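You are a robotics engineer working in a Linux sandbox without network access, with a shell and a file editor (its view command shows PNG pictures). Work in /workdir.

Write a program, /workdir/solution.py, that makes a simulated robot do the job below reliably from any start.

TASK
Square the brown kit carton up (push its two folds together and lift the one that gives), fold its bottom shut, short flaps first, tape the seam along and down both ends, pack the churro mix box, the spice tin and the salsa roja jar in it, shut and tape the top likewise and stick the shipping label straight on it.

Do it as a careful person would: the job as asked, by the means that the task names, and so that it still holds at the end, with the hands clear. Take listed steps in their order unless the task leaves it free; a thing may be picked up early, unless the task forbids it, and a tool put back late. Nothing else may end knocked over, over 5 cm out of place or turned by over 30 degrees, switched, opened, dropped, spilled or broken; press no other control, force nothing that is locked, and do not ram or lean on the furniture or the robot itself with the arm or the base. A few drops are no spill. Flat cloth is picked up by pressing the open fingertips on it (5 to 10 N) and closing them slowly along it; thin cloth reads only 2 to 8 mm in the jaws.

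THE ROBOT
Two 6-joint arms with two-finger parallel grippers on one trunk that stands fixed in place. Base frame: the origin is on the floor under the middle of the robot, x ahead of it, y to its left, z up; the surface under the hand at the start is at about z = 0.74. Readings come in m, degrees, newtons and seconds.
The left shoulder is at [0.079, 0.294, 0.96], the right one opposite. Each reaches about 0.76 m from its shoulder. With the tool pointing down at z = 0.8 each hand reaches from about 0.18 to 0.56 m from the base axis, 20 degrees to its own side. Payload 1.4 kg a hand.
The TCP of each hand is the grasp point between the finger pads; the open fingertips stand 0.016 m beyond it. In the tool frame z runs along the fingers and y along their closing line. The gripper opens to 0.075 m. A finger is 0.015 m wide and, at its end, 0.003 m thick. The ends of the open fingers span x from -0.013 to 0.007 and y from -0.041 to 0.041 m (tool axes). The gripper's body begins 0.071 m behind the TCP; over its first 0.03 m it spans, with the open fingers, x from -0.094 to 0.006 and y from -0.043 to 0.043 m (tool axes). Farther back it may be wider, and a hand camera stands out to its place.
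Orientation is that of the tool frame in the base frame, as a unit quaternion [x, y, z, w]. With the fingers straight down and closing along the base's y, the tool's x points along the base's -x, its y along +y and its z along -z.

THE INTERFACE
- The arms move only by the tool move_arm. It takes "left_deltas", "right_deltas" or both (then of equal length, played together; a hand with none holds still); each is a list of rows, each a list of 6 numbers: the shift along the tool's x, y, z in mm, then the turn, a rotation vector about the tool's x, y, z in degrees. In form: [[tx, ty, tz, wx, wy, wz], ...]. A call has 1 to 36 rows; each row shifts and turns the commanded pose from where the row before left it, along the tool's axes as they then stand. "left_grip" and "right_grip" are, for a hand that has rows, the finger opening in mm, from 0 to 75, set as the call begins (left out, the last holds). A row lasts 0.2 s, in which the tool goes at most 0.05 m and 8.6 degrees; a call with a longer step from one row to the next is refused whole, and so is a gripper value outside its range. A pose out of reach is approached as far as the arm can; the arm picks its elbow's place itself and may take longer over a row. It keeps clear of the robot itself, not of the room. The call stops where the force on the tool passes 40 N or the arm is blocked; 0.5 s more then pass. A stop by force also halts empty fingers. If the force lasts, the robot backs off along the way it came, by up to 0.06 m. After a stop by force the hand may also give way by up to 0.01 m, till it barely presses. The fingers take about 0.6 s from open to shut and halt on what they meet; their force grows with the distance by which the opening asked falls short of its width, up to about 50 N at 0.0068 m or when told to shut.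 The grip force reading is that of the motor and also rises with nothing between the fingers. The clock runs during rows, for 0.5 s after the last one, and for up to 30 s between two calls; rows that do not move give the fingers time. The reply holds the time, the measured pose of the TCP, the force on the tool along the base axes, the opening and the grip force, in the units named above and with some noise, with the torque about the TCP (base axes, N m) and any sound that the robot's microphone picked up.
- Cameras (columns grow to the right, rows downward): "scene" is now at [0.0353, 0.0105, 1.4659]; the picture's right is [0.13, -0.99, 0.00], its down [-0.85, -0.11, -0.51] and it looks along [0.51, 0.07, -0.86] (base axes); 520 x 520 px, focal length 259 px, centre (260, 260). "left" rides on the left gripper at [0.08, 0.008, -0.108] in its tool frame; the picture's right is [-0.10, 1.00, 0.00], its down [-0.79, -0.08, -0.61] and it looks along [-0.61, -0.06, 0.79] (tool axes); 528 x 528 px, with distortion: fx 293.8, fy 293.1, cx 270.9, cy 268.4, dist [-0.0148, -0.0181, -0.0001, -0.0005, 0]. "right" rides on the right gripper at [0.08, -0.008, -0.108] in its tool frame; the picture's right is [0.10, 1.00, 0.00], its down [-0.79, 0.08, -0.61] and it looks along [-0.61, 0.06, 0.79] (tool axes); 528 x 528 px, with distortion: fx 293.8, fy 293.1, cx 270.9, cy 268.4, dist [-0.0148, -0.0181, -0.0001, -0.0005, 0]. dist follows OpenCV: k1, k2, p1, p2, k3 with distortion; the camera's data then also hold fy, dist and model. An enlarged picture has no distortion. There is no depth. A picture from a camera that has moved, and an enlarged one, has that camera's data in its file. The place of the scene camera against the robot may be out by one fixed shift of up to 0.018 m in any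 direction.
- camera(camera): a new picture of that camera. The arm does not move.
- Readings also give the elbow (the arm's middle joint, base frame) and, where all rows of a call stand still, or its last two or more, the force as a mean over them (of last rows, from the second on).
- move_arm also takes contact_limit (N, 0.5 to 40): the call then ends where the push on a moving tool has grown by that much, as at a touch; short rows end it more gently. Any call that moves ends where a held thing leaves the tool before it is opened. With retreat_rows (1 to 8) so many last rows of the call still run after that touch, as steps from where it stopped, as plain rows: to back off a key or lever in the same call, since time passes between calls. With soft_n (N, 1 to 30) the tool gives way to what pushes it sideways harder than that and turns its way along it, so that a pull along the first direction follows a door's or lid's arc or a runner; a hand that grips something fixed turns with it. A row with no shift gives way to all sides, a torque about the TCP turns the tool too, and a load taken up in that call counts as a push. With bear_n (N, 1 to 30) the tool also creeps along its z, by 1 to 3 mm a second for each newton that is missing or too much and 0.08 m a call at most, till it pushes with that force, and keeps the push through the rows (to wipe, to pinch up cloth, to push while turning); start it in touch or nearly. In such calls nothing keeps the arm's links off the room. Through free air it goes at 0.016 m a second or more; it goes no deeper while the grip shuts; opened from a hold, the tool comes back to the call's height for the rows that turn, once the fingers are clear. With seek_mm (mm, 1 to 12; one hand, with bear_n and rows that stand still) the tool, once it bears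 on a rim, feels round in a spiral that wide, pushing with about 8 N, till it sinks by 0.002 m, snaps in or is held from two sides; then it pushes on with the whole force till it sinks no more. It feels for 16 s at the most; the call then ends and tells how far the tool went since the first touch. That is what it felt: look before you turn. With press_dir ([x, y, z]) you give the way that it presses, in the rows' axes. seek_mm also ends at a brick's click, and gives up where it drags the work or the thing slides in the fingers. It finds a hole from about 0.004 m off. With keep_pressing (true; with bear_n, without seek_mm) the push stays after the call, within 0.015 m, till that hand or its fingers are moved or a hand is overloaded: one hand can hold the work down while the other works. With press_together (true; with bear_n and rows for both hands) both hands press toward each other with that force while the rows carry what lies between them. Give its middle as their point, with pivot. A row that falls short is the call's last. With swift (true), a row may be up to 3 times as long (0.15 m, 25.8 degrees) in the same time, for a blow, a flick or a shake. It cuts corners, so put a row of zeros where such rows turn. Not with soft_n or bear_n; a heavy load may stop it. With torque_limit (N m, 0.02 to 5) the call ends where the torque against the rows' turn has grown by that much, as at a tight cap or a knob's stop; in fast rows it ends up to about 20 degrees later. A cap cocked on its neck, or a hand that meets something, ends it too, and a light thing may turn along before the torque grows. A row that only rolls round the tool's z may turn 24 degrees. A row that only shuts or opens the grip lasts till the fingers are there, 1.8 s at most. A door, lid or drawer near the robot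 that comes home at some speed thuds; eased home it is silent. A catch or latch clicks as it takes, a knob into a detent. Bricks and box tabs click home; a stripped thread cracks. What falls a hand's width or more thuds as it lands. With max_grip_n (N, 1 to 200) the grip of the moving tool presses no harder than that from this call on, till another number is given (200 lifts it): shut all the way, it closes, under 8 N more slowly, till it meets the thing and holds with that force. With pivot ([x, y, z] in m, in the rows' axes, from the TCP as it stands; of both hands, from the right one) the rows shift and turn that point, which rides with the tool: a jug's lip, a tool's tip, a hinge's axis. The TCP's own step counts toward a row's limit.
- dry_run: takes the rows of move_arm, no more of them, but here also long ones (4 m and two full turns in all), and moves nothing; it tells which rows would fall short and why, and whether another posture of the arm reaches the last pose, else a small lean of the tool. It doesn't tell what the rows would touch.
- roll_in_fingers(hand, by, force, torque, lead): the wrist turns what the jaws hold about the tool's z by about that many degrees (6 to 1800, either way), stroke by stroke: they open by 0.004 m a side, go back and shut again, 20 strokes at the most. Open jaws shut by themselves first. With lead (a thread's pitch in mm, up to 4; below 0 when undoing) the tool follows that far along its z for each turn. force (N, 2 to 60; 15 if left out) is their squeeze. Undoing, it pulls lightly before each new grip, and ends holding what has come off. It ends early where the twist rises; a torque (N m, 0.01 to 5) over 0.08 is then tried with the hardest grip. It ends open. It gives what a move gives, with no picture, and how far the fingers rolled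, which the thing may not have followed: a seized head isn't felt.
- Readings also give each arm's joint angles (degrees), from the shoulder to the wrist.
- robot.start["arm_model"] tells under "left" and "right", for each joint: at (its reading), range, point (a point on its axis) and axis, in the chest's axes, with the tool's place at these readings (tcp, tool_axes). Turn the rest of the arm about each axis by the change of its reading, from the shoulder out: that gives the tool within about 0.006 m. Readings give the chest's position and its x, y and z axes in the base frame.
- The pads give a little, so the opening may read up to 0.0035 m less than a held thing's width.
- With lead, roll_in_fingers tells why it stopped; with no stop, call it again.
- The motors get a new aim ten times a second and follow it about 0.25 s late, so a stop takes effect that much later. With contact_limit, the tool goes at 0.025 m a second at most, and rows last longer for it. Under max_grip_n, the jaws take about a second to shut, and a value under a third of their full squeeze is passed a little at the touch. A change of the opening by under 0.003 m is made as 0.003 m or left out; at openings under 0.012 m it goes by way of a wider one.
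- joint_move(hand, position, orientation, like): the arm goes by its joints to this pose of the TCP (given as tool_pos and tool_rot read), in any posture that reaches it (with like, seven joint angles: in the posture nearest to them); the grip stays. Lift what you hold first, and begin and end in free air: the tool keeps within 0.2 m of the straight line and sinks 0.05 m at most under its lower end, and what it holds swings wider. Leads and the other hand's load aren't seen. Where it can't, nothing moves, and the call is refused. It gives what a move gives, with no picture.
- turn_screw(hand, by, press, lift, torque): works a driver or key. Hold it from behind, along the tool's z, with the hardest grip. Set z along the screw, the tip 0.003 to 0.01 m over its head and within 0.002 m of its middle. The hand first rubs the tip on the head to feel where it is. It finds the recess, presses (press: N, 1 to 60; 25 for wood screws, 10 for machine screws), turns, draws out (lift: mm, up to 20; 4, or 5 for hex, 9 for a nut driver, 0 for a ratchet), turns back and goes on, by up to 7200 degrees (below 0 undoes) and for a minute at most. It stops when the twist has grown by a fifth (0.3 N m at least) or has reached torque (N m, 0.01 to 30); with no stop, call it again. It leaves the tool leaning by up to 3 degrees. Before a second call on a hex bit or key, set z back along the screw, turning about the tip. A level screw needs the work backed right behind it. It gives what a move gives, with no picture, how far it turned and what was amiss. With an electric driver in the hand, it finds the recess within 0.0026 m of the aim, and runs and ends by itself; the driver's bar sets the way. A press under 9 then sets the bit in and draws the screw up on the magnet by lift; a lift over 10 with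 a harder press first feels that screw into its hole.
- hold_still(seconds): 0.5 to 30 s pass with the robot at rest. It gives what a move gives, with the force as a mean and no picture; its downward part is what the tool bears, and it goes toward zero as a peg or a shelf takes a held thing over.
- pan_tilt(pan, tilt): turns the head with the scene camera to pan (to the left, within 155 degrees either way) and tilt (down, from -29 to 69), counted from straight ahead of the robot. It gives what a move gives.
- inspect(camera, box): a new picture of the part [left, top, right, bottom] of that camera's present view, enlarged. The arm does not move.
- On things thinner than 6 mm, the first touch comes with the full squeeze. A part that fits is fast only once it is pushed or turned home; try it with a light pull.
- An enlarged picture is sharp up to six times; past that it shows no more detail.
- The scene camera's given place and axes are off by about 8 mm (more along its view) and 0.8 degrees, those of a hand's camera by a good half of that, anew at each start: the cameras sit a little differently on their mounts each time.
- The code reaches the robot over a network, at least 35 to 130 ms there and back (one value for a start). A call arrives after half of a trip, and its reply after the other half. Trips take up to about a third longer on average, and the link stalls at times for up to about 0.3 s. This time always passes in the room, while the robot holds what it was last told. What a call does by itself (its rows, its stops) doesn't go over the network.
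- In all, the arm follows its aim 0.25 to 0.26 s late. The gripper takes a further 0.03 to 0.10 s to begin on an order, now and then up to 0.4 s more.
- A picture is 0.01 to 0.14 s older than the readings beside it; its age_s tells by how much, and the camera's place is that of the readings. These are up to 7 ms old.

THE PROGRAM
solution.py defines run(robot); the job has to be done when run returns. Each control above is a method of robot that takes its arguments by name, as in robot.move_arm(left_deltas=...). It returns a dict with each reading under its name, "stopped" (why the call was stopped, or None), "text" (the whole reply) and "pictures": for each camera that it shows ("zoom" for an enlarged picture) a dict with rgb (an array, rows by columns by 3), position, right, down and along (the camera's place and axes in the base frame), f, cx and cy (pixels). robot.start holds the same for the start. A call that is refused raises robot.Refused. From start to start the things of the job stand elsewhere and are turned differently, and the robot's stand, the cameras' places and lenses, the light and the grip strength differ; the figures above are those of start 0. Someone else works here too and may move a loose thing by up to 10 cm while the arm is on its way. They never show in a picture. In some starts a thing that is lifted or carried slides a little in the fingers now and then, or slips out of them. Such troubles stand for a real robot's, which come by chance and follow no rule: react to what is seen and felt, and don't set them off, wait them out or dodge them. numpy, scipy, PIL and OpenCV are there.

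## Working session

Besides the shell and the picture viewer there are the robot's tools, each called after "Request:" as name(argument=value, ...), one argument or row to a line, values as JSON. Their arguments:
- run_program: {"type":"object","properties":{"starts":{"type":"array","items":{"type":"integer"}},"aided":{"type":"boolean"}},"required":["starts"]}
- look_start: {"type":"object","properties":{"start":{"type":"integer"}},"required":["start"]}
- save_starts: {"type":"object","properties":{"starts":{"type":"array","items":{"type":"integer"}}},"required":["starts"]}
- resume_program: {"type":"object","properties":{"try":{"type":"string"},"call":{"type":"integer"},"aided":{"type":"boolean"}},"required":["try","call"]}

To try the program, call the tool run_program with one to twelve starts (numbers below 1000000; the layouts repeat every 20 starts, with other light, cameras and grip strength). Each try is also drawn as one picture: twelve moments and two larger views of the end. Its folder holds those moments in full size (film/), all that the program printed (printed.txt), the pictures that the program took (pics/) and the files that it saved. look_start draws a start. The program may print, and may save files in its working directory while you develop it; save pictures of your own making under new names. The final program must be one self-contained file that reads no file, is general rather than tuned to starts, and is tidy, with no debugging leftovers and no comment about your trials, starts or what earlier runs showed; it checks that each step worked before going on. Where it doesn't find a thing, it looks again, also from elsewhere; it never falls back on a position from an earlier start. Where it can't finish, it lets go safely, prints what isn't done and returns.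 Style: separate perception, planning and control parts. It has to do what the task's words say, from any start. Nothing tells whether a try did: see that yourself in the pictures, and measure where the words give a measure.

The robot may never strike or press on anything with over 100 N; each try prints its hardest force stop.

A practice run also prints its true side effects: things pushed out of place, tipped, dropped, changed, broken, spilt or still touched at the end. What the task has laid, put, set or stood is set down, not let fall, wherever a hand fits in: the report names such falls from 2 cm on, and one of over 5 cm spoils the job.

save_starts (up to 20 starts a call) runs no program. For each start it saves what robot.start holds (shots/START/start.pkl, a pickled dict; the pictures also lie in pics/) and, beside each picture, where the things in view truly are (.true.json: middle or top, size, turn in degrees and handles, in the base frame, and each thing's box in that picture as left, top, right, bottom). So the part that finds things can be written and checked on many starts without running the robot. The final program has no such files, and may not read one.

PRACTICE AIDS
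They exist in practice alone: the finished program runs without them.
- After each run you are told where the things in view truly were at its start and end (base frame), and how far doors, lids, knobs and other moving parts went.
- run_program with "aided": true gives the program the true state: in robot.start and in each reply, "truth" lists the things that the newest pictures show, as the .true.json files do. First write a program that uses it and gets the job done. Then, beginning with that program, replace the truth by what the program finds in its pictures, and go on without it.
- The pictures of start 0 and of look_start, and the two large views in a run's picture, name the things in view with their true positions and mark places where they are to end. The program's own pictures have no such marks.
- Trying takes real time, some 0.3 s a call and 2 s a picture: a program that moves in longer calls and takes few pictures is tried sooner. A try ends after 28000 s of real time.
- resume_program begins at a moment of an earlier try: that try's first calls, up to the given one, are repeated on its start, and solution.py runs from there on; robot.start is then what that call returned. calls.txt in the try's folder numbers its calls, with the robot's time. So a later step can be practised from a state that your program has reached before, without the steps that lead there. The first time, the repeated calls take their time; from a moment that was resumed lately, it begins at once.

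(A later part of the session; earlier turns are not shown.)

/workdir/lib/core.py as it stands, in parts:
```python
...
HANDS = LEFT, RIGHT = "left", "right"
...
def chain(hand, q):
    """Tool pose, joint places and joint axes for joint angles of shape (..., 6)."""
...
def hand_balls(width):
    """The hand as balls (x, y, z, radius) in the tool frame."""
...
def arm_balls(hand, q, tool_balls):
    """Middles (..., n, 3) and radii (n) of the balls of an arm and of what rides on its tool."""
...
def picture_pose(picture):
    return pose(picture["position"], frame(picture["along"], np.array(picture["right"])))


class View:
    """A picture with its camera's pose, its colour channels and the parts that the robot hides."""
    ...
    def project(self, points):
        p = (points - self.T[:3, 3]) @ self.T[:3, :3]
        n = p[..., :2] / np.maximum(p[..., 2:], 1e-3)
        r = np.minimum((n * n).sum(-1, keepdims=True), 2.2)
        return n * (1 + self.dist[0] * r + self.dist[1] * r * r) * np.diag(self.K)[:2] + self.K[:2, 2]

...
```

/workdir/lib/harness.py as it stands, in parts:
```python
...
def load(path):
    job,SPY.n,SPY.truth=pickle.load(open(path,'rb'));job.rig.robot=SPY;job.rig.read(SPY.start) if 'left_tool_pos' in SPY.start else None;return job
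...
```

```bash
cd /workdir && cat src/50_room.py src/52_handling.py src/54_carton.py
```

```text
# ======================================================================================
# Planning: clearance and routes
# ======================================================================================

NO_BALLS = np.zeros((0, 4))
PEDESTAL = [(pose([0, 0, .9]), np.array([.06, .06, .6])), (pose([.03, .01, 1.5]), np.array([.09, .12, .09]))]


class Aim:
    """A tool pose, with the force that a point of the tool is to exert there."""

    def __init__(self, T, force=(0, 0, 0), at=fingertip()):
        self.T, self.force, self.at = T, np.array(force, float), at

    def toward(self, other, t):
        return Aim(between(self.T, other.T, t), self.force * (1 - t) + other.force * t, other.at)


def solid(T, size, middle=(0, 0, 0)):
    """An obstacle: a pose and half sizes."""
    return T @ pose(middle), np.asarray(size) / 2


def sheets(faces):
    """Obstacles for boards with these faces."""
    solids = []
    for a, b, c, d in faces:
        axes = frame(np.cross(b - a, d - a), b - a)
        solids.append(solid(pose((a + c) / 2, axes), [np.linalg.norm(b - a), np.linalg.norm(d - a), BOARD]))
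    return solids


UNKNOWN = [solid(pose([.7, -.1, TABLE]), [1.1, 2.2, .16]), solid(pose([.9, -.2, TABLE]), [.5, 1., .62])]


def leaflet_solids(place):
    foot = planar(*place, TABLE) @ pose([0, 0, 0], rot(X, -LEAFLET_LEAN))
    return [solid(foot, [LEAFLET_SIZE[0], .06, LEAFLET_SIZE[1]], [0, .03, LEAFLET_SIZE[1] / 2])]


def thing_solids(name, T):
    if name == GUN:
        return [solid(T, [.12, .022, .034]), solid(T, [.1, .1, .058], ROLL), solid(T, [.075, .06, .058], [.21, -.02, 0]),
                solid(T, [.07, .05, .01], [.06, .02, -.024])]
    if name == LABEL:
        return [solid(T, LABEL_SIZE + [0, 0, .004])]
    return [solid(T, GOODS[name])]


def thing_balls(name, T):
    """A thing as balls, in the frame in which it has the pose T."""
    if name == GUN:
        balls = [(x, 0, 0, .017) for x in (-.045, -.015, .015, .045)]
        balls += [(*(ROLL + .03 * heading(a)), .028) for a in range(0, 360, 45)]
        balls += [(*(p + z * Z), .012) for p in (ROLLER, (.215, -.01, 0), (.195, -.02, 0)) for z in (-.017, 0, .017)]
    else:
        size = LABEL_SIZE + .004 if name == LABEL else GOODS[name]
        radius = size.min() / 2
        balls = [(*((size / 2 - radius) * [x, y, 0]), radius) for x in (-1, 0, 1) for y in (-1, 0, 1)]
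    balls = np.array(balls)
    return np.c_[apply(T, balls[:, :3]), balls[:, 3]]


def clearance(middles, radii, solids):
    """The least distance between balls (..., n, 3) and obstacles."""
    least = np.full(middles.shape[:-2], 1.)
    for T, half in solids:
        over = np.abs((middles - T[:3, 3]) @ T[:3, :3]) - half
        distance = np.sqrt((np.maximum(over, 0) ** 2).sum(-1)) + np.minimum(over.max(-1), 0)
        least = np.minimum(least, (distance - radii).min(-1))
    return least


def apart(first, second):
    """The least distance between two sets of balls."""
    (a, a_radii), (b, b_radii) = first, second
    square = (a * a).sum(-1)[..., :, None] + (b * b).sum(-1)[..., None, :] - 2 * a @ np.swapaxes(b, -1, -2)
    return (np.sqrt(np.maximum(square, 0)) - a_radii[:, None] - b_radii).min((-1, -2))


class Room:
    """The obstacles by name."""

    def __init__(self):
        self.solids = {"table": [solid(pose([.7, -.1, TABLE - .058]), [1.1, 2.2, .1])], "robot": PEDESTAL}

    def without(self, *names):
        return [s for name, solids in self.solids.items() if name not in names for s in solids]


def ease(hand, poses, balls, solids):
    """For tool poses (..., 4, 4): the joints' margin and the clearance of the arm."""
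    q, margin = inverse(hand, poses)
    clear = np.full(margin.shape, -1.)
    if (margin > 0).any():
        clear[margin > 0] = clearance(*arm_balls(hand, q[margin > 0], balls), solids)
    return margin, clear


def merit(hand, strokes, balls, solids, enough=.02):
    """For strokes (n, steps, 4, 4): positive where all steps are in reach and clear, 1 where they amply are."""
    strokes = np.asarray(strokes)
    result = np.minimum((inverse(hand, strokes)[1].min(-1) - 3) / 12, 1)
    for part in np.array_split(np.flatnonzero(result > 0), 1 + len(result) * strokes.shape[1] // 2000):
        if len(part):
            result[part] = np.minimum(result[part], ease(hand, strokes[part], balls, solids)[1].min(-1) / enough)
    return result


def joint_line(hand, a, b, step=.02):
    """Joint angles from a to b, so close that no part of the arm jumps farther than the step."""
    travel = np.radians(np.abs(b - a)) @ [.5, .5, .4, .28, .22, .14]
    return np.linspace(a, b, 2 + int(travel / step))


def find_route(hand, start, goal, balls, solids, other):
    """Joint waypoints from start to goal that keep clear of the obstacles and of the other arm's balls."""
    def room(q):
        own = arm_balls(hand, q, balls)
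        return np.minimum(clearance(*own, solids), apart(own, other) - .01)

    ends = np.array([start, goal])
    end_room, end_tools = room(ends), forward(hand, ends)

    def passable(q):
        away = np.linalg.norm(forward(hand, q)[:, None, :3, 3] - end_tools[:, :3, 3], axis=-1)
        return room(q) >= np.minimum((end_room - .003 + .15 * away).min(1), .025)

    if passable(joint_line(hand, start, goal)).all():
        return [start, goal]
    random = np.random.default_rng(0)
    near = [shifted(backed(T, back), up * Z) for T in end_tools for back in (0, .05, .1) for up in (0, .05, .11, .2)]
    q, margin = inverse(hand, np.array(near))
    nodes = np.vstack([ends, q[margin > 1], rest_angles(hand)])
    blocked = set()
    for count in (30, 80, 150):
        mixes = start + (goal - start) * random.uniform(-.1, 1.1, (count, 6)) + random.normal(0, 1, (count, 6)) * [15, 20, 20, 25, 20, 20]
        mixes = np.clip(mixes, LIMITS[:, 0] + 3, LIMITS[:, 1] - 3)
        mixes = mixes[np.abs(inverse(hand, forward(hand, mixes))[0] - mixes).max(1) < .1]
        nodes = np.vstack([nodes, mixes[passable(mixes)]])
        cost = np.linalg.norm((nodes[:, None] - nodes) * [1.5, 1.5, 1.2, .8, .7, .5], axis=-1) + 15
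        queue, done = [(cost[0, 1], 0., [0])], set()
        for _ in range(400):
            if not queue:
                break
            _, length, path = heapq.heappop(queue)
            last, leg = path[-1], tuple(path[-2:])
            if last in done or leg in blocked:
                continue
            if len(leg) == 2 and not passable(joint_line(hand, *nodes[list(leg)])).all():
                blocked.add(leg)
                continue
            if last == 1:
                return list(nodes[path])
            done.add(last)
            for k in set(range(len(nodes))) - done:
                heapq.heappush(queue, (length + cost[last, k] + cost[k, 1] * (k != 1), length + cost[last, k], path + [k]))
    raise Failure(f"no clear way for the {hand} arm")


def rest_pose(hand):
    """Where a hand waits, out of the way and of the cameras' sight."""
    out = heading(55 * SIDE[hand])
    return pose([.06, .3 * SIDE[hand], 1.03] + .27 * out, frame(-Z + .15 * out, -out))


def rest_angles(hand):
    return inverse(hand, rest_pose(hand))[0]


# ======================================================================================
# Planning: looking, picking and placing
# ======================================================================================

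EYE, SIGHT = np.array([.08, 0, -.108]), unit([-.27, 0, 1])  # the hand camera and its freest line of sight
APPROACH = .07
WEIGHTS = {BOX: 1.4, TIN: .7, JAR: 1.4, GUN: 4.5, LABEL: 0}
SQUEEZES = {BOX: 12, TIN: 12, JAR: 15, GUN: 200}


def look_poses(hand, target, solids, count, distances=(.32, .45)):
    """Poses on the hand's own side from which it sees the target, with the wrist set most differently."""
    random = np.random.default_rng(0)
    sights = unit(random.normal(0, .5, (1200, 3)) * [1, 1, 0] - Z)
    poses = np.array([placed(frame(sight, heading(random.uniform(0, 360))) @ frame(SIGHT, X).T, EYE,
                             target - random.uniform(*distances) * sight) for sight in sights])
    poses = poses[SIDE[hand] * (poses[:, 1, 3] - target[1]) > 0]
    poses = poses[merit(hand, poses[:, None], hand_balls(OPEN), solids, .04) > .9]
    if len(poses) < count:
        raise Failure(f"the {hand} hand finds no place to look from")
    wrists = inverse(hand, poses)[0][:, 3:] * [1, 1, .6]
    chosen = [np.linalg.norm(wrists - wrists.mean(0), axis=1).argmin()]
    while len(chosen) < count:
        chosen.append(np.linalg.norm(wrists[:, None] - wrists[chosen], axis=-1).min(1).argmax())
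    return poses[sorted(chosen, key=lambda k: wrists[k, 2])]


def gun_grasp(side, lean):
    """A grasp on the gun's handle; side 1 has the hand's camera toward the roller."""
    return pose([.04, 0, -.004], rot(Y, -lean) @ frame(-Z, side * X))


def grasps(name):
    """Tool poses on a thing, in its frame, and how much each is disliked."""
    if name == GUN:
        choices = [(gun_grasp(side, lean), abs(lean) / 150) for side in (-1, 1) for lean in (-20, -10, 0, 10, 20, 30)]
    else:
        height = .023 - GOODS[name][2] / 2
        choices = [(pose(height * Z, frame(-Z, heading(yaw)) @ rot(X, roll) @ rot(Y, lean)), abs(lean) / 150 + abs(roll) / 25)
                   for yaw in range(0, 360, 20 if name == JAR else 180) for roll in ((0,) if name == JAR else (-10, 0, 10))
                   for lean in (-45, -30, -15, 0, 12, 24)]
    return np.array([grasp for grasp, _ in choices]), np.array([dislike for _, dislike in choices])


def handling(hand, poses, grips, solids):
    """The merit (poses, grips) of taking or leaving a thing at each pose with each grasp."""
    at = (poses[:, None] @ grips).reshape(-1, 4, 4)
    strokes = np.stack([at, at @ pose(-APPROACH * Z), pose(.04 * Z) @ at], 1)
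    return merit(hand, strokes, hand_balls(OPEN), solids, .012).reshape(len(poses), len(grips))


def plan_transfer(name, start, goals, costs, solids, hands=HANDS):
    """The best hand, grasp and goal for carrying a thing from start to one of the goals."""
    grips, dislikes = grasps(name)
    best = -np.inf, None
    for hand in hands:
        picks = handling(hand, start[None], grips, solids)[0]
        usable = [k for k in np.argsort(dislikes - picks)[:8] if picks[k] > 0]
        if usable and len(goals):
            merits = np.minimum(handling(hand, goals, grips[usable], solids), picks[usable])
            scores = np.where(merits > 0, merits - dislikes[usable] - costs[:, None], -np.inf)
            goal, grip = np.unravel_index(scores.argmax(), scores.shape)
            best = max(best, (scores.max(), (hand, grips[usable[grip]], goals[goal])), key=lambda plan: plan[0])
    if best[1] is None:
        raise Failure(f"no way to carry the {name}")
    return best[1]


def free_places(name, near, table, solids, swept, reach=.45):
    """Poses on the table at which a thing is clear of the obstacles and of the swept balls."""
    front, left, right = table
    step = .04 if name == GUN else .02
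    grid = np.array([(x, y, yaw) for x in np.arange(front + .03, .66, step) for y in np.arange(right, left, step)
                     for yaw in range(0, 360, 15 if name == GUN else 45) if np.hypot(x - near[0], y - near[1]) < reach])
    poses = np.array([resting(name, *place) for place in grid])
    balls = thing_balls(name, np.eye(4))
    middles, radii = np.einsum("nij,bj->nbi", poses[:, :3, :3], balls[:, :3]) + poses[:, None, :3, 3], balls[:, 3]
    inside = ((middles[..., :2] - radii[:, None] > [front + .015, right + .015]) & (middles[..., 1:2] + radii[:, None] < left - .015))
    keep = inside.all((1, 2))
    keep[keep] = clearance(middles[keep], radii, solids) > .02
    keep[keep] = swept.distance(middles[keep], radii) > .012
    return poses[keep]


class Swept:
    """The part of the table's plan that low-moving balls pass over."""

    def __init__(self):
        self.free = np.ones(GRID.shape[:2], np.uint8)

    @staticmethod
    def cells(points):
        return np.round((points[..., :2] - GRID[0, 0, :2]) / GRID_STEP).astype(int)

    def add(self, middles, radii, height=.048):
        middles, radii = np.reshape(middles, (-1, 3)), np.broadcast_to(radii, np.shape(middles)[:-1]).ravel()
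        low = middles[:, 2] - radii < TABLE + height
        for (i, j), radius in zip(self.cells(middles[low]), radii[low]):
            cv2.circle(self.free, (int(j), int(i)), int(radius / GRID_STEP + .5), 0, -1)

    def add_strokes(self, strokes):
        for hand, poses in strokes.items():
            self.add(*arm_balls(hand, inverse(hand, np.array(poses))[0], hand_balls(.02)))

    def add_faces(self, faces):
        for face in faces:
            cv2.fillConvexPoly(self.free, self.cells(face)[:, ::-1].astype(np.int32), 0)

    def distance(self, middles, radii):
        cells = np.clip(self.cells(middles), 0, np.array(self.free.shape) - 1)
        return (cv2.distanceTransform(self.free, cv2.DIST_L2, 5)[cells[..., 0], cells[..., 1]] * GRID_STEP - radii).min(-1)


# ======================================================================================
# Planning: strokes on the carton
# ======================================================================================

SKID = .007  # so far open, the right hand's lower finger rides on the table and the upper one meets the fold
FOLD_TIPS = {LEFT: fingertip(0, -1), RIGHT: fingertip(SKID, 1)}
SQUEEZE = 7.


def poses_of(aims):
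    return np.array([aim.T for aim in aims])


def fold_aim(carton, hand, style, along, up, force=(0, 0), lean=45):
    """A fingertip at a place in the carton's cross-section."""
    tilt, skew = style
    R = rot(Z, skew) @ rot(X, tilt) @ frame(SIDE[hand] * sin(lean) * X - cos(lean) * Z, -Y)
    return Aim(carton.ground @ placed(R, FOLD_TIPS[hand], np.array([along, 0, up])),
               carton.ground[:3, :3] @ [force[0], 0, force[1]], FOLD_TIPS[hand])


def raising(carton, styles, corner, push, slack=0.):
    """Both hands on the two folds at this corner angle, pushed toward each other."""
    fold = np.array([LENGTH / 2, BOARD]) + (BREADTH + slack) * np.array([cos(corner), sin(corner)])
    force = push * unit(fold + [LENGTH / 2, 0])
    lean = np.interp(corner, [50, 100], [45, 62])
    return {LEFT: fold_aim(carton, LEFT, styles[LEFT], -LENGTH / 2 - slack, .002, (force[0], -3), lean),
            RIGHT: fold_aim(carton, RIGHT, styles[RIGHT], *fold, -force)}


def skidding(carton, styles, off, up, push=0., press=0.):
    """Both hands beside the folds of the flat carton."""
    return {LEFT: fold_aim(carton, LEFT, styles[LEFT], -LENGTH / 2 - off, .002 + up, (push, -press)),
            RIGHT: fold_aim(carton, RIGHT, styles[RIGHT], LENGTH / 2 + BREADTH + off, .007 + up, (-push, -press))}


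def squaring_strokes(carton, styles):
    steps = [skidding(carton, styles, .02, up) for up in (.04, 0)] + [raising(carton, styles, c, 0) for c in (30, 70, 100, 135)]
    return {hand: poses_of([step[hand] for step in steps]) for hand in HANDS}


def plan_squaring(carton, table, solids):
    """Where to square the carton, and each hand's tilt and skew."""
    styles = {LEFT: [(tilt, skew) for tilt in (0, 10, 20) for skew in (-15, 0, 15)], RIGHT: [(0, skew) for skew in (-25, -12, 0)]}
    origin = carton.but(place=(0, 0, 0))
    strokes = {hand: np.array([squaring_strokes(origin, dict.fromkeys(HANDS, style))[hand] for style in styles[hand]])
               for hand in HANDS}
    dislikes = {hand: np.abs(np.array(styles[hand]) - [10 * (hand == LEFT), 0]).sum(1) / 100 for hand in HANDS}
    outline, best = surface_points(origin.faces()), (-9, None, None)
    for place in [carton.place, *itertools.product(np.arange(.34, .51, .03), np.arange(-.14, .05, .03), (-100, -90, -80))]:
        T = planar(*place, 0)
        if min(apply(T, [[-.14, 0, 0], [.29, 0, 0]])[:, 0]) < table[0] + .045 or clearance(apply(T, outline), .012, solids[1:]) < 0:
            continue
        scores = {hand: graded(merit(hand, T @ strokes[hand], hand_balls(0), solids, .005), dislikes[hand]) for hand in HANDS}
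        shift = np.linalg.norm((place - carton.place) * [1, 1, .002])
        score = sum(s.max() for s in scores.values()) - 1.5 * shift - .1 * (shift > 0)
        if score > best[0]:
            best = score, carton.but(place=place), {hand: styles[hand][scores[hand].argmax()] for hand in HANDS}
    if best[0] < -3:
        raise Failure("there is no place to square the carton")
    return best[1:]


def sliding_path(start, goal):
    return np.array([planar(*place, TABLE) for place in np.linspace(start.place, goal.place, 4)])


def plan_sliding(start, goal, solids):
    """The right hand's open fingertips pressed on the flat carton, along its way."""
    styles = list(itertools.product((.03, .075, .12), (-.035, 0), range(0, 360, 30), (-30, -15, 0, 15)))
    grips = np.array([placed(frame(-Z, heading(yaw)) @ rot(Y, lean), fingertip(), np.array([x, y, .012])) for x, y, yaw, lean in styles])
    strokes = sliding_path(start, goal) @ grips[:, None]
    dislikes = np.abs(np.array(styles) - [.075, 0, 0, 0]) @ [3, 3, 0, .01]
    return pick(strokes, merit(RIGHT, strokes, hand_balls(OPEN), solids, .012), dislikes)


def attitudes(directions, rolls=range(0, 360, 30)):
    return np.array([frame(z, Z + .01 * Y) @ rot(Z, roll) for z in directions for roll in rolls])


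def cone(axis, angles):
    """Directions at these angles from an axis."""
    axes = frame(axis, np.array([.3, .5, .8]))
    return [axes @ (sin(a) * heading(b) + cos(a) * Z) for a in angles for b in np.arange(0, 360, min(360, 15 / (sin(a) + .01)))]


def touching(hand, strokes, boards, solids, width=0., tips=(fingertip(),)):
    """The merit of strokes (n, steps, 4, 4) in which only the tips may touch each step's boards."""
    balls = hand_balls(width)
    merits = merit(hand, strokes, balls, solids, .012)
    away = np.linalg.norm(balls[:, None, :3] - np.array(tips), axis=-1).min(1)
    body = np.c_[balls[:, :3], balls[:, 3] + np.minimum(.08 * away - .002, .004)][away > .012]
    for k, step in enumerate(boards):
        keep = merits > 0
        middles, radii = arm_balls(hand, inverse(hand, strokes[keep, k])[0], body)
        merits[keep] = np.minimum(merits[keep], .6 + clearance(middles, radii, step) / .008)
    return merits


def at_tips(axes, points, tip=fingertip()):
    """Tool poses (n, steps, 4, 4) with axes (n, steps or 1, 3, 3) that have the tip at the points (steps, 3)."""
    axes = np.broadcast_to(axes, (len(axes), len(points), 3, 3))
    poses = np.broadcast_to(np.eye(4), axes.shape[:2] + (4, 4)).copy()
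    poses[..., :3, :3], poses[..., :3, 3] = axes, points - axes @ tip
    return poses


def graded(merits, dislikes):
    return np.where(merits > 0, merits - dislikes, -9)


def pick(strokes, merits, dislikes):
    scores = graded(merits, dislikes)
    return strokes[scores.argmax()], scores.max()


TURNING_GAP = .045


def turning_path(start, goal, angle):
    """Poses of the carton as it is lifted, rolled about its length and set down."""
    path = [start.T]
    for t in np.linspace(0, 1, 2 + abs(angle) // 30):
        place = start.place + (goal.place - start.place) * t
        middle = start.T[:3, 3] + (goal.T[:3, 3] - start.T[:3, 3]) * t
        R = rot(Z, place[2] - start.place[2]) @ start.T[:3, :3] @ rot(X, angle * t)
        path.append(pose([*middle[:2], TABLE + .17], R))
    return np.array(path + [pose(goal.T[:3, 3], path[-1][:3, :3])])


def plan_turning(path, solids):
    """The left hand's two fingertips turn the carton, the right hand's one is its pivot."""
    ends = {hand: apply_all(path, -SIDE[hand] * END * X) for hand in HANDS}
    styles = [(skew, roll) for skew in (-45, -30, -15, 0, 15, 30) for roll in range(0, 360, 15)]
    grips = np.array([rot(X, roll) @ frame(X, Z) @ rot(Y, skew) for skew, roll in styles])
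    left = at_tips(path[:, :3, :3] @ grips[:, None], ends[LEFT])
    yaws = np.array([rot(Z, azimuth(T[:3, 0])) for T in path])
    axes = attitudes(cone(-X, (15, 30, 45, 58)))
    right = at_tips(yaws @ axes[:, None], ends[RIGHT])
    boards = [[solid(T, [2 * END, .25, 2 * FLANK])] for T in path]
    tips = [fingertip(TURNING_GAP, f) for f in (-1, 1)]
    found = {LEFT: pick(left, touching(LEFT, left, boards, solids, TURNING_GAP, tips), np.abs(styles)[:, 0] / 200),
             RIGHT: pick(right, touching(RIGHT, right, boards, solids), .6 * (1 + axes[:, 0, 2]))}
    return {hand: poses for hand, (poses, _) in found.items()}, min(score for _, score in found.values())


def on_flap(carton, wall, angle, radius, along=0.):
    """A point on the outside of an upper flap that is folded in by the angle, and the way to push it."""
    out = {"left": -X, "right": X, "front": Y, "back": -Y}[wall]
    hinge = out * LENGTH / 2 + (SHORT_HINGE - LONG_HINGE) * Z if wall in SHORT else out * BREADTH / 2
    normal = out * cos(angle) + Z * sin(angle)
    point = hinge + radius * (Z * cos(angle) - out * sin(angle)) + BOARD * normal + along * (Y if wall in SHORT else X)
    return apply(carton.lid, point), -carton.lid[:3, :3] @ normal


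def plan_short_flaps(carton, angles, solids):
    found = {}
    for hand in HANDS:
        points = np.array([on_flap(carton, hand, angle, .05)[0] for angle in angles])
        axes = carton.lid[:3, :3] @ attitudes(cone(SIDE[hand] * .7 * X - Z, (0, 15, 30)), range(0, 360, 20))
        hinge = SIDE[hand] * carton.lid[:3, 1]
        follow = np.array([[rot(hinge, share * angle) for angle in angles] for share in (0, .15, .3)])
        strokes = at_tips((follow[:, None] @ axes[:, None]).reshape(-1, len(angles), 3, 3), points)
        other_side = solid(carton.lid, [.2, .6, 1.], [SIDE[hand] * .11, 0, 0])
        boards = [sheets(carton.but(short=max(angle, 0)).faces()) + [other_side] for angle in angles]
        found[hand] = pick(strokes, touching(hand, strokes, boards, solids), 0)
    return {hand: poses for hand, (poses, _) in found.items()}, min(score for _, score in found.values())


def gun_pose(roller, way, elevation):
    """The upright gun with its roller at a point; at elevation 0 the handle leads along the way."""
    u = -(way * cos(elevation) + Z * sin(elevation))
    v = Z * cos(elevation) - way * sin(elevation)
    return placed(np.c_[u, v, np.cross(u, v)], ROLLER, roller)
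```

```bash
cd /workdir && cat src/60_rig.py src/70_bench.py lib/harness.py
```

```text
# ======================================================================================
# Control: the robot, moved in true (calibrated) poses
# ======================================================================================

ROW_TIME, ROW_SHIFT, ROW_TURN, ROWS_A_CALL = .2, .048, 8.2, 36


class Stopped(Failure):
    """The robot ended a move early."""


class Load:
    """What a hand carries: its name, its pose in the tool frame, its weight and where that acts."""

    def __init__(self, name, T, weight=0., middle=(0, 0, 0)):
        self.name, self.T, self.weight, self.middle = name, T, weight, apply(T, middle)


class Rig:
    def __init__(self, robot, room):
        self.robot, self.room, self.calibration = robot, room, Calibration()
        self.reply, self.read_poses, self.readings, self.widths = {}, {}, {}, {}
        self.read(robot.start)
        self.commanded = dict(self.read_poses)
        self.aims = {hand: Aim(self.tool(hand)) for hand in HANDS}
        self.openings = dict(self.widths)
        self.loads = {hand: None for hand in HANDS}
        self.scene = robot.start["pictures"]["scene"]

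    def read(self, reply):
        self.reply = reply
        for hand in HANDS:
            self.read_poses[hand] = pose(reply[hand + "_tool_pos"], Rotation.from_quat(reply[hand + "_tool_rot"]).as_matrix())
            self.readings[hand] = np.delete(reply[hand + "_joint angles"], 2)
            exact = inverse(hand, self.read_poses[hand])[0]
            if np.abs(exact - self.readings[hand]).max() < .5:
                self.readings[hand] = exact
            self.widths[hand] = reply[hand + "_gripper_width"]

    def angles(self, hand):
        return self.readings[hand] + self.calibration.offsets[hand]

    def tool(self, hand):
        return forward(hand, self.angles(hand))

    def balls(self, hand, width=None):
        load = self.loads[hand]
        carried = thing_balls(load.name, load.T) if load else NO_BALLS
        return np.vstack([hand_balls(self.widths[hand] if width is None else width), carried])

    def body(self, hand):
        return arm_balls(hand, self.angles(hand), self.balls(hand))

    def recalibrate(self, calibration):
        self.calibration = calibration
        self.aims = {hand: Aim(self.tool(hand)) for hand in HANDS}

    def command_for(self, hand, q, aim=None):
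        """The pose to command so that the arm comes to rest at the true angles q."""
        ahead = q - self.calibration.offsets[hand]
        if self.loads[hand]:
            ahead = ahead + give(hand, q, self.loads[hand].middle, self.loads[hand].weight * Z)
        if aim is not None and aim.force.any():
            ahead = ahead + give(hand, q, aim.at, aim.force)
        return forward(hand, np.clip(ahead, LIMITS[:, 0] + .5, LIMITS[:, 1] - .5))

    def send(self, commands, openings=None, **options):
        """Plays lists of commanded poses, one per row."""
        count = max(len(poses) for poses in commands.values())
        for first in range(0, count, ROWS_A_CALL):
            call = dict(options)
            for hand, poses in commands.items():
                rows = []
                for k in range(first, min(count, first + ROWS_A_CALL)):
                    target = poses[min(k, len(poses) - 1)]
                    step = inv(self.commanded[hand]) @ target
                    rows.append(np.r_[1000 * step[:3, 3], rotation_vector(step[:3, :3])].tolist())
                    self.commanded[hand] = target
                call[hand + "_deltas"] = rows
                if first == 0 and hand in (openings or {}):
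                    self.openings[hand] = openings[hand]
                    call[hand + "_grip"] = 1000 * float(openings[hand])
            self.read(self.robot.move_arm(**call))
            if self.reply["stopped"]:
                for hand in commands:
                    self.commanded[hand], self.aims[hand] = self.read_poses[hand], Aim(self.tool(hand))
                raise Stopped(self.reply["stopped"])

    def stroke(self, paths, speed=.12, turning=35, openings=None, wait=0., **options):
        """Takes the hands through their lists of aims or poses, in step and in straight lines."""
        paths = {hand: [a if isinstance(a, Aim) else Aim(a) for a in path] for hand, path in paths.items()}
        commands = {hand: [] for hand in paths}
        last, aims = dict(self.commanded), dict(self.aims)

        def command(hand, aim):
            q, margin = inverse(hand, aim.T)
            if margin < -15:
                raise Failure(f"a pose is out of the {hand} arm's reach")
            return self.command_for(hand, q, aim)

        for k in range(max(len(path) for path in paths.values())):
            goals = {hand: path[min(k, len(path) - 1)] for hand, path in paths.items()}
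            ends = {hand: command(hand, aim) for hand, aim in goals.items()}
            spans = np.array([gap(last[hand], ends[hand]) for hand in paths]).max(0)
            count = max(1, int(np.ceil((spans / [speed, turning]).max() / ROW_TIME - .1)))
            for hand in paths:
                drift = inv(command(hand, aims[hand])) @ last[hand]
                for t in np.arange(1, count + 1) / count:
                    commands[hand].append(command(hand, aims[hand].toward(goals[hand], t)) @ between(drift, np.eye(4), t))
            last.update(ends)
            aims.update(goals)
        self.aims = aims
        rest = round(wait / ROW_TIME)
        self.send(self.paced({hand: poses + poses[-1:] * rest for hand, poses in commands.items()}), openings, **options)

    def paced(self, commands, factor=1):
        """Splits the rows that are too long."""
        result = {hand: [] for hand in commands}
        last = dict(self.commanded)
        for poses in zip(*commands.values()):
            spans = np.array([gap(last[hand], T) for hand, T in zip(commands, poses)]).max(0)
            count = int((spans / [ROW_SHIFT, ROW_TURN]).max() / factor) + 1
            for hand, T in zip(commands, poses):
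                result[hand] += [between(last[hand], T, (k + 1) / count) for k in range(count)]
                last[hand] = T
        return result

    def grip(self, openings, wait=.4, **options):
        self.send({hand: [self.commanded[hand]] * max(1, round(wait / ROW_TIME)) for hand in openings}, openings, **options)

    def pause(self, seconds):
        while seconds > .4:
            self.read(self.robot.hold_still(seconds=min(seconds, 30.)))
            seconds -= 30

    def travel(self, goals, openings=None, ignoring=()):
        """Brings the hands to their poses through free air, together where they can."""
        openings = openings or {}
        solids = self.room.without(*ignoring)
        balls = {hand: self.balls(hand, max(self.widths[hand], openings.get(hand, 0))) for hand in HANDS}
        targets = {}
        for hand, T in goals.items():
            targets[hand], margin = inverse(hand, T)
            if margin < 0:
                raise Failure(f"a pose is out of the {hand} arm's reach")
        for order in itertools.permutations(goals):
            at, routes = {hand: self.angles(hand) for hand in HANDS}, {}
            try:
                for hand in order:
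                    other = arm_balls(OTHER[hand], at[OTHER[hand]], balls[OTHER[hand]])
                    routes[hand] = find_route(hand, at[hand], targets[hand], balls[hand], solids, other)
                    at[hand] = targets[hand]
                break
            except Failure:
                if order[-1] == next(iter(goals)):
                    raise
        pace = 1 if any(self.loads[hand] for hand in goals) else 2
        rows = {hand: self.timed(hand, route, pace) for hand, route in routes.items()}
        if len(rows) == 2:
            first, second = order
            for delay in range(len(rows[first]) + 1):
                timing = {first: rows[first], second: rows[second][:1] * delay + rows[second]}
                count = max(len(q) for q in timing.values())
                timing = {hand: np.array(q + q[-1:] * (count - len(q))) for hand, q in timing.items()}
                if apart(*(arm_balls(hand, timing[hand], balls[hand]) for hand in HANDS)).min() > .03:
                    break
            rows = timing
        commands = {hand: [self.command_for(hand, q) for q in angles[1:]] for hand, angles in rows.items()}
        self.aims.update({hand: Aim(T) for hand, T in goals.items()})
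        self.send(self.paced(commands, pace), openings, **({"swift": True} if pace > 1 else {}))

    @staticmethod
    def timed(hand, route, pace):
        """The joint angles at each row of a route, slower around its corners."""
        rows = [route[0]]
        for a, b in zip(route, route[1:]):
            tools = forward(hand, np.linspace(a, b, 9))
            span = max((np.array(gap(p, q)) / [ROW_SHIFT, ROW_TURN]).max() for p, q in zip(tools, tools[1:])) * 8.3
            steps = np.ones(int(span / pace) + 1 + (pace > 1))
            steps[[0, -1]] = 1 / pace
            rows += [a + (b - a) * t for t in np.cumsum(steps) / steps.sum()]
        return rows

    def settle(self, *hands, within=.002):
        """Moves hands that stand in free air by what they still lack to their aims."""
        commands = {}
        for hand in hands:
            lack = self.aims[hand].T @ inv(self.tool(hand))
            distance, angle = gap(self.aims[hand].T, self.tool(hand))
            if distance > within or angle > 1.5:
                commands[hand] = [lack @ self.commanded[hand]]
        if commands:
            self.send(self.paced(commands))

    def face_table(self):
        """Turns the head, where the scene camera rides on it, to the middle of the table."""
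        if "head pan, tilt" in self.robot.start:
            self.read(self.robot.pan_tilt(pan=-15, tilt=57))
            self.scene = self.robot.camera(camera="scene")["pictures"]["scene"]

    def view(self, camera, around=None):
        """A new view; the scene camera's is enlarged to the given points."""
        if around is None:
            picture = self.robot.camera(camera=camera)["pictures"][camera]
        else:
            whole = View("scene", self.scene, picture_pose(self.scene) @ self.calibration.errors["scene"])
            uv, size = whole.project(around), np.array(whole.rgb.shape[1::-1])
            low, high = np.clip(uv.min(0), 0, size - 60), np.clip(uv.max(0), 60, size)
            picture = self.robot.inspect(camera="scene", box=[int(c) for c in (*low, *high)])["pictures"]["zoom"]
        view = View(camera, picture, picture_pose(picture))
        view.readings = dict(self.readings)
        view.mount = view.T if camera == "scene" else inv(self.read_poses[camera]) @ view.T
        view.T = self.calibration.camera_pose(view)
        for hand in HANDS:
            view.hide(*self.body(hand))
        if camera == "scene" and np.linalg.norm(view.T[:2, 3]) > .2:
            view.hide(np.linspace([0, 0, .6], [0, 0, 1.45], 30), np.full(30, .035))
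            view.hide(np.array([[.03, y, 1.47] for y in (-.05, 0, .05)]), np.full(3, .06))
        return view


# ======================================================================================
# Control: keeping track of the things on the table, and carrying them
# ======================================================================================

SURE = .4  # the least fit at which a thing counts as seen


class Bench:
    def __init__(self, robot):
        self.room = Room()
        self.rig = Rig(robot, self.room)
        self.table = None
        self.carton = None
        self.poses, self.homes = {}, {}

    def rest(self, *hands):
        self.rig.travel({hand: rest_pose(hand) for hand in hands})

    def overview(self):
        return [self.rig.view("scene", CORNERS * [.3, .24, .04] + [.5, y, TABLE + .04]) for y in (.25, -.17, -.6)]

    def survey(self):
        """Finds all things and calibrates the arms and cameras on them."""
        rig, room = self.rig, self.room
        room.solids["unknown"] = UNKNOWN
        rig.face_table()
        rig.travel({hand: rest_pose(hand) for hand in HANDS}, dict.fromkeys(HANDS, OPEN))
        views = self.overview()
        self.table, (carton, fit) = find_table(views), find_flat_carton(views)
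        if fit < .2:
            raise Failure("the flat carton is not to be seen")
        carton = carton.place
        found = {name: find_thing(views, name, whereabouts(name, carton, self.table)) for name in SHAPES}
        looks = [look_poses(hand, apply(planar(*carton, TABLE), [.075 - .11 * SIDE[hand], 0, 0]), room.without(), 5)
                 for hand in HANDS]
        for poses in zip(*looks):
            rig.travel(dict(zip(HANDS, poses)))
            views += [rig.view(hand) for hand in HANDS]
        calibration, carton, places, share = calibrate(views, carton, {n: p for n, (p, q) in found.items() if q > SURE})
        if share < .6:
            raise Failure("the cameras do not agree on the things' places")
        rig.recalibrate(calibration)
        self.table = find_table(views[:3])
        room.solids[LEAFLET] = leaflet_solids(find_leaflet(views[:3], carton)[0])
        self.note_carton(Carton(carton, corner=FLAT))
        for name in SHAPES:
            place, fit = fit_thing(views, name, places[name], (.003, .003, 2)) if name in places else (None, 0)
            if fit < SURE:
                place, fit = find_thing(views, name, whereabouts(name, carton, self.table))
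            if fit < SURE * .7:
                raise Failure(f"the {name} is not to be seen")
            self.note(name, resting(name, *place))
        room.solids["feeder"] = [solid(self.poses[LABEL], FEEDER_SIZE, FEEDER_MIDDLE)]
        del room.solids["unknown"]
        self.homes = dict(self.poses)

    def note(self, name, T):
        self.poses[name], self.room.solids[name] = T, thing_solids(name, T)

    def note_carton(self, carton):
        self.carton, self.room.solids["carton"] = carton, sheets(carton.faces())

    def see_carton(self, spread=(.02, .02, 8), **free):
        """Measures the carton with the scene camera."""
        middle = self.carton.T[:3, 3]
        carton, fit = fit_carton([self.rig.view("scene", middle + CORNERS * [.2, .22, .1])], self.carton, spread, **free)
        if fit > .2:
            self.note_carton(carton)
        return fit

    def confirm(self, name, views):
        """Whether the views show the thing about where it was; if so, its pose is refined."""
        place, fit = fit_thing(views, name, place_of(self.poses[name]), (.012, .012, 8))
        if fit > SURE:
            self.note(name, resting(name, *place))
        return fit > SURE

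    def find_again(self, name):
        self.rest(*HANDS)
        place, fit = find_thing(self.overview(), name, on_table(self.table))
        if fit < SURE:
            raise Failure(f"the {name} is not to be seen")
        self.note(name, resting(name, *place))

    def take(self, hand, name, grasp):
        """Picks a thing up; false if it is not where it was or is missed."""
        rig = self.rig
        rig.travel({hand: backed(self.poses[name] @ grasp, APPROACH)}, {hand: OPEN})
        if not self.confirm(name, [rig.view(hand)]):
            return False
        at = self.poses[name] @ grasp
        rig.stroke({hand: [backed(at, .045), at]}, wait=.2)
        if gap(rig.tool(hand), at)[0] < .012:
            rig.grip({hand: 0}, max_grip_n=SQUEEZES[name])
            if abs(rig.widths[hand] - gripped_width(name)) < .006:
                del self.room.solids[name]
                rig.loads[hand] = Load(name, inv(rig.tool(hand)) @ self.poses[name], WEIGHTS[name], ROLL * (name == GUN))
                rig.stroke({hand: [shifted(at, (.05 if name == GUN else .02) * Z)]})
                return True
        rig.grip({hand: OPEN})
        rig.stroke({hand: [backed(at, APPROACH)]})
        return False

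    def put(self, hand, goal):
        """Sets what the hand holds down at the goal and backs away."""
        rig, load = self.rig, self.rig.loads[hand]
        at = goal @ inv(load.T)
        rig.travel({hand: shifted(at, (.04 if load.name == GUN else .02) * Z)})
        rig.stroke({hand: [shifted(at, -.002 * Z)]}, speed=.08)
        rig.loads[hand] = None
        rig.stroke({hand: [at]})
        rig.grip({hand: OPEN})
        self.note(load.name, rig.tool(hand) @ load.T)
        self.note(load.name, resting(load.name, *place_of(self.poses[load.name])))
        rig.stroke({hand: [backed(at, APPROACH)]}, speed=.2)

    def carry(self, name, goals, costs, hands=HANDS):
        """Carries a thing to the best of the goals."""
        for _ in range(3):
            hand, grasp, goal = plan_transfer(name, self.poses[name], goals, costs, self.room.without(name), hands)
            self.make_way(hand)
            if self.take(hand, name, grasp):
                return self.put(hand, goal)
            self.find_again(name)
        raise Failure(f"the {name} could not be picked up")

    def make_way(self, hand):
        """Sends the other hand to its rest."""
        if gap(self.rig.tool(OTHER[hand]), rest_pose(OTHER[hand]))[0] > .05:
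            self.rest(OTHER[hand])
"""dev harness: logging, checkpoints for resume"""
import os,re,sys,time,pickle,contextlib,traceback,glob
import numpy as np, cv2
from core import *
np.set_printoptions(precision=3,suppress=True,linewidth=200)
class Spy:
    def __init__(s,robot,n=0): s.r=robot;s.start=robot.start;s.Refused=robot.Refused;s.n=n;s.truth={};s.clock=0;s.see(robot.start)
    def see(s,rep):
        s.clock=rep.get('clock',s.clock)
        t=rep.get('truth') or []
        if isinstance(t,dict): t=t.get('things',[])
        for x in t: s.truth[x['name']]=x
    def __getattr__(s,name):
        f=getattr(s.r,name)
        def call(**k):
            try: rep=f(**k)
            finally: s.n+=1
            s.see(rep)
            if rep.get('stopped'): print('  !stopped',name,rep['stopped'])
            return rep
        return call
SPY=None;DRY=False
def start_no():
    m=re.search(r'start(\d+)',os.getcwd());return int(m.group(1)) if m else -1
def say(*a): print(f'[{SPY.n} {SPY.clock:.0f}s]',*a)
def save(job,tag):
    r=job.rig.robot;job.rig.robot=None
    pickle.dump((job,SPY.n,SPY.truth),open(f'ck_{tag}.pkl','wb'));job.rig.robot=r;say('checkpoint',tag)
def load(path):
    job,SPY.n,SPY.truth=pickle.load(open(path,'rb'));job.rig.robot=SPY;job.rig.read(SPY.start) if 'left_tool_pos' in SPY.start else None;return job
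def snap(job,p,r=.2,tag=''):
    v=job.rig.view('scene',CORNERS*r*[1,1,.5]+p);cv2.imwrite(f'snap_{SPY.n:03d}{tag}.png',v.rgb[...,::-1]);return v
def tr(name,*keys):
    t=SPY.truth.get(name)
    return t and [t.get(k) for k in keys or ('centre','yaw','tilt')]
def flaps(end):
    return [SPY.truth.get(f'brown kit carton {w} {end} flap',{}).get('now') for w in WALLS]
def corner():
    for k,t in SPY.truth.items():
        if 'left wall' in k: return t['now']
        if 'back wall' in k: return 180-t['now']
def main(robot,body):
    global SPY
    SPY=Spy(robot)
    with open('log.txt','w',buffering=1) as f, contextlib.redirect_stdout(f):
        try: body(SPY)
        except Exception: traceback.print_exc(limit=-4,file=f)
        say('end')
```

```bash
cd /workdir && cat lg mk.sh build.sh; grep -n "^def \|^class \|    def " src/30_vision.py src/35_find.py src/40_calibration.py lib/dv.py lib/rooms.py lib/plan_view.py | cut -c1-170; cat lib/rooms.py | head -30; ./lg 021 2 'squeez|turn|stands|goal|seen|short|\] [0-9]+ \[' 230; ./lg 021 1 'squeez|turn|stands|goal' 230
cat > /tmp/o.py <<'E'
import sys;sys.path.insert(0,'lib')
from core import *
import pickle
out=[]
for s in (0,5,12):
    st=pickle.load(open(f'shots/{s}/start.pkl','rb'));p=st['pictures']['scene'];v=View('scene',p,picture_pose(p));im=cv2.resize(p['rgb'][...,::-1],None,fx=3,fy=3,interpolation=cv2.INTER_CUBIC);c=[]
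    for h in HANDS:
        q=np.delete(st[h+'_joint angles'],2);m,r=arm_balls(h,q,hand_balls(.075));uv=v.project(m);d=(m-v.T[:3,3])@v.T[:3,2]
        for a,b,e in zip(uv,r,d):
            if b>.02: cv2.circle(im,tuple(int(3*k+1) for k in a),int(3*p['f']*b/e),(0,255,255),1)
        c.append(v.project(chain(h,q)[1][4][None])[0]*3)
    c=np.mean(c,0).astype(int);im=cv2.copyMakeBorder(im,500,500,500,500,0);out.append(im[c[1]+500-260:c[1]+500+260,c[0]+500-450:c[0]+500+450])
cv2.imwrite('/tmp/z.png',cv2.resize(np.vstack(out),None,fx=.8,fy=.8))
E
python /tmp/o.py
```

```text
#!/bin/sh
# lg RUN START [pattern] [width]
sed 's/np.float64//g; s/array//g; s/  */ /g; s/\[ /[/g; s/ \]/]/g; s/,//g; s/\. / /g; s/\.\]/]/g; s/[()]//g' /workdir/runs/*$1_start$2/log.txt | grep -E "${3:-.}" | grep -v '^ *[~^]*$' | cut -c1-${4:-170}
#!/bin/sh
cat /workdir/src/[0-9]*.py > /workdir/lib/core.py
#!/bin/sh
/workdir/mk.sh
( echo "import sys; sys.path.insert(0,'/workdir/lib')"; echo "from harness import *"; cat $1; echo; echo "def run(robot): main(robot, body)" ) > /workdir/solution.py
src/30_vision.py:7:def ramp(value, zero, one):
src/30_vision.py:11:def sample(image, uv):
src/30_vision.py:19:def picture_pose(picture):
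src/30_vision.py:23:class View:
src/30_vision.py:26:    def __init__(self, camera, picture, T):
src/30_vision.py:36:    def project(self, points):
src/30_vision.py:42:    def rays(self, uv):
src/30_vision.py:46:    def distance(self, points):
src/30_vision.py:49:    def hide(self, middles, radii):
src/30_vision.py:56:    def paint(self, colour):
src/30_vision.py:62:    def mix(self, colour):
src/30_vision.py:84:    def hue(self):
src/30_vision.py:87:    def look(self, colour, points):
src/30_vision.py:92:    def channels(self, colour):
src/30_vision.py:101:def nearest_hits(origin, targets, faces):
src/30_vision.py:111:def surface_points(faces):
src/30_vision.py:122:class Edges:
src/30_vision.py:125:    def __init__(self, view, faces, colour, reach):
src/30_vision.py:162:    def points(self, faces):
src/30_vision.py:166:    def search(self, uv, tangent, colour, reach):
src/30_vision.py:189:    def misfit(self, faces):
src/30_vision.py:194:def fit_edges(views, model, colour, start, spread, reaches=(.012, .007, .004)):
src/30_vision.py:200:        def misfit(v):
src/30_vision.py:209:def coverage(views, colour, points, places, wanted=1):
src/30_vision.py:221:def search_place(views, colour, points, start, spread, wanted=1, rounds=5, count=250):
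src/30_vision.py:236:def colour_map(views, colour, height):
src/30_vision.py:242:def peaks(plan, size, count):
src/35_find.py:11:def thing_faces(name, place):
src/35_find.py:15:def flat_carton_faces(place):
src/35_find.py:19:def fit_thing(views, name, guess, spread):
src/35_find.py:27:def find_thing(views, name, allowed):
src/35_find.py:43:def fit_carton(views, guess, spread, **free):
src/35_find.py:47:    def model(values):
src/35_find.py:59:def find_flat_carton(views):
src/35_find.py:65:def find_table(views):
src/35_find.py:74:def find_leaflet(views, behind):
src/35_find.py:85:def on_table(table):
src/35_find.py:90:def whereabouts(name, carton, table):
src/40_calibration.py:10:def nudge(values):
src/40_calibration.py:14:def softened(misfit, scale):
src/40_calibration.py:19:class Calibration:
src/40_calibration.py:24:    def __init__(self, values=np.zeros(30)):
src/40_calibration.py:29:    def camera_pose(self, view):
src/40_calibration.py:36:def find_fingertips(views):
src/40_calibration.py:53:def align_view(view, place):
src/40_calibration.py:55:    def outline(margin):
src/40_calibration.py:72:def calibrate(views, carton, things):
src/40_calibration.py:83:    def set_views(values):
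src/40_calibration.py:89:    def misfit(values):
src/40_calibration.py:97:    def cost(values):
lib/dv.py:4:def draw(view,faces,edges=None,scale=1):
lib/dv.py:12:def sviews(s):
lib/rooms.py:4:def room_of(l):
lib/plan_view.py:3:def px(p): p=np.asarray(p);return np.stack([(.6-p[...,1])*S/1.55*1,(1.0-p[...,0])*S/1.55],-1)
lib/plan_view.py:4:def canvas():
lib/plan_view.py:9:def poly(im,F,col):
lib/plan_view.py:12:def layout(l,txt=''):
lib/plan_view.py:20:def tile(ims,path,cols=4):
import sys;sys.path.insert(0,'/workdir/lib')
from mock import *
np.set_printoptions(precision=2,suppress=True,linewidth=200)
def room_of(l):
    r=Room();r.solids[LEAFLET]=leaflet_solids(l['leaflet']);T=resting(LABEL,*l['things'][LABEL]);r.solids['feeder']=[solid(T,FEEDER_SIZE,FEEDER_MIDDLE)];r.solids[LABEL]=thing_solids(LABEL,T);return r
if __name__=='__main__':
  for s in (5,8,11,2,0):
    l=LAY[s];c=Carton(l['carton'],corner=FLAT);r=room_of(l)
    for h,sts in ((LEFT,[(10,0),(10,20),(20,30),(30,30)]),(RIGHT,[(0,0),(0,-30),(16,-10)])):
      for st in sts:
        P=squaring_strokes(c,dict.fromkeys(HANDS,st))[h];q,m=inverse(h,P);cl=clearance(*arm_balls(h,q,hand_balls(0)),r.without())
        print(s,h,st,m.round(),(cl*1e3).round(),q[m.argmin()].round())
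[21 17s] goal 0.3608554787586673 [0.44 -0.1 -90]
[60 97s] seen 0.6666666666666666 [0.394 -0.144 -102.343] 89.99142302267768 [[0.405 -0.145 0.742] -103.0 0]
[62 98s] turn 0.787620391194091 [[[-74 28 -75]
[64 104s] squeezed [[-6 1 -2] [5 2 -2]] 89.3
[65 109s] turned [[0.359 -0.096 0.899] -98.0 89] 97.0
[69 112s] stands 0.5958904109589042 [0.431 -0.1 -97.109] 84.73100699578633 [[0.362 -0.097 0.866] -97.0 90] 97.2 [0.1 -0.0 0.3 0.0] [0.6 0.0 0.5 1.3]
[70 112s] checkpoint turned
[70 112s] short 0.29423212484906275 [[[-0.2 -0.9 -0.4]
[72 116s] 10 [0.1 4.0 0.3 4.5] [[-5 -6 -2] [2 0 -2]]
[73 117s] 50 [0.1 21.1 0.3 29.0] [[-6 -4 2] [6 -3 2]]
[74 118s] 90 [-2.7 60.4 -2.6 61.2] [[-7 -6 3] [3 -1 4]]
[21 19s] goal 0.3608554787586752 [0.4 -0.05 -75]
[62 109s] turn 0.9196152422706633 [[[-69 34 -62]
[64 114s] squeezed [[-7 -1 0] [5 0 -0]] 88.4
[65 119s] turned [[0.414 -0.138 0.742] -88.0 0] 103.5
[69 122s] stands 0.08665497002046724 [0.4 -0.05 -75] 90.0 [[0.431 -0.2 0.742] -89.0 0] 127.4 [0.2 -0.0 0.1 0.0] [0.1 -0.0 -0.8 1.2]
[70 122s] checkpoint turned
```

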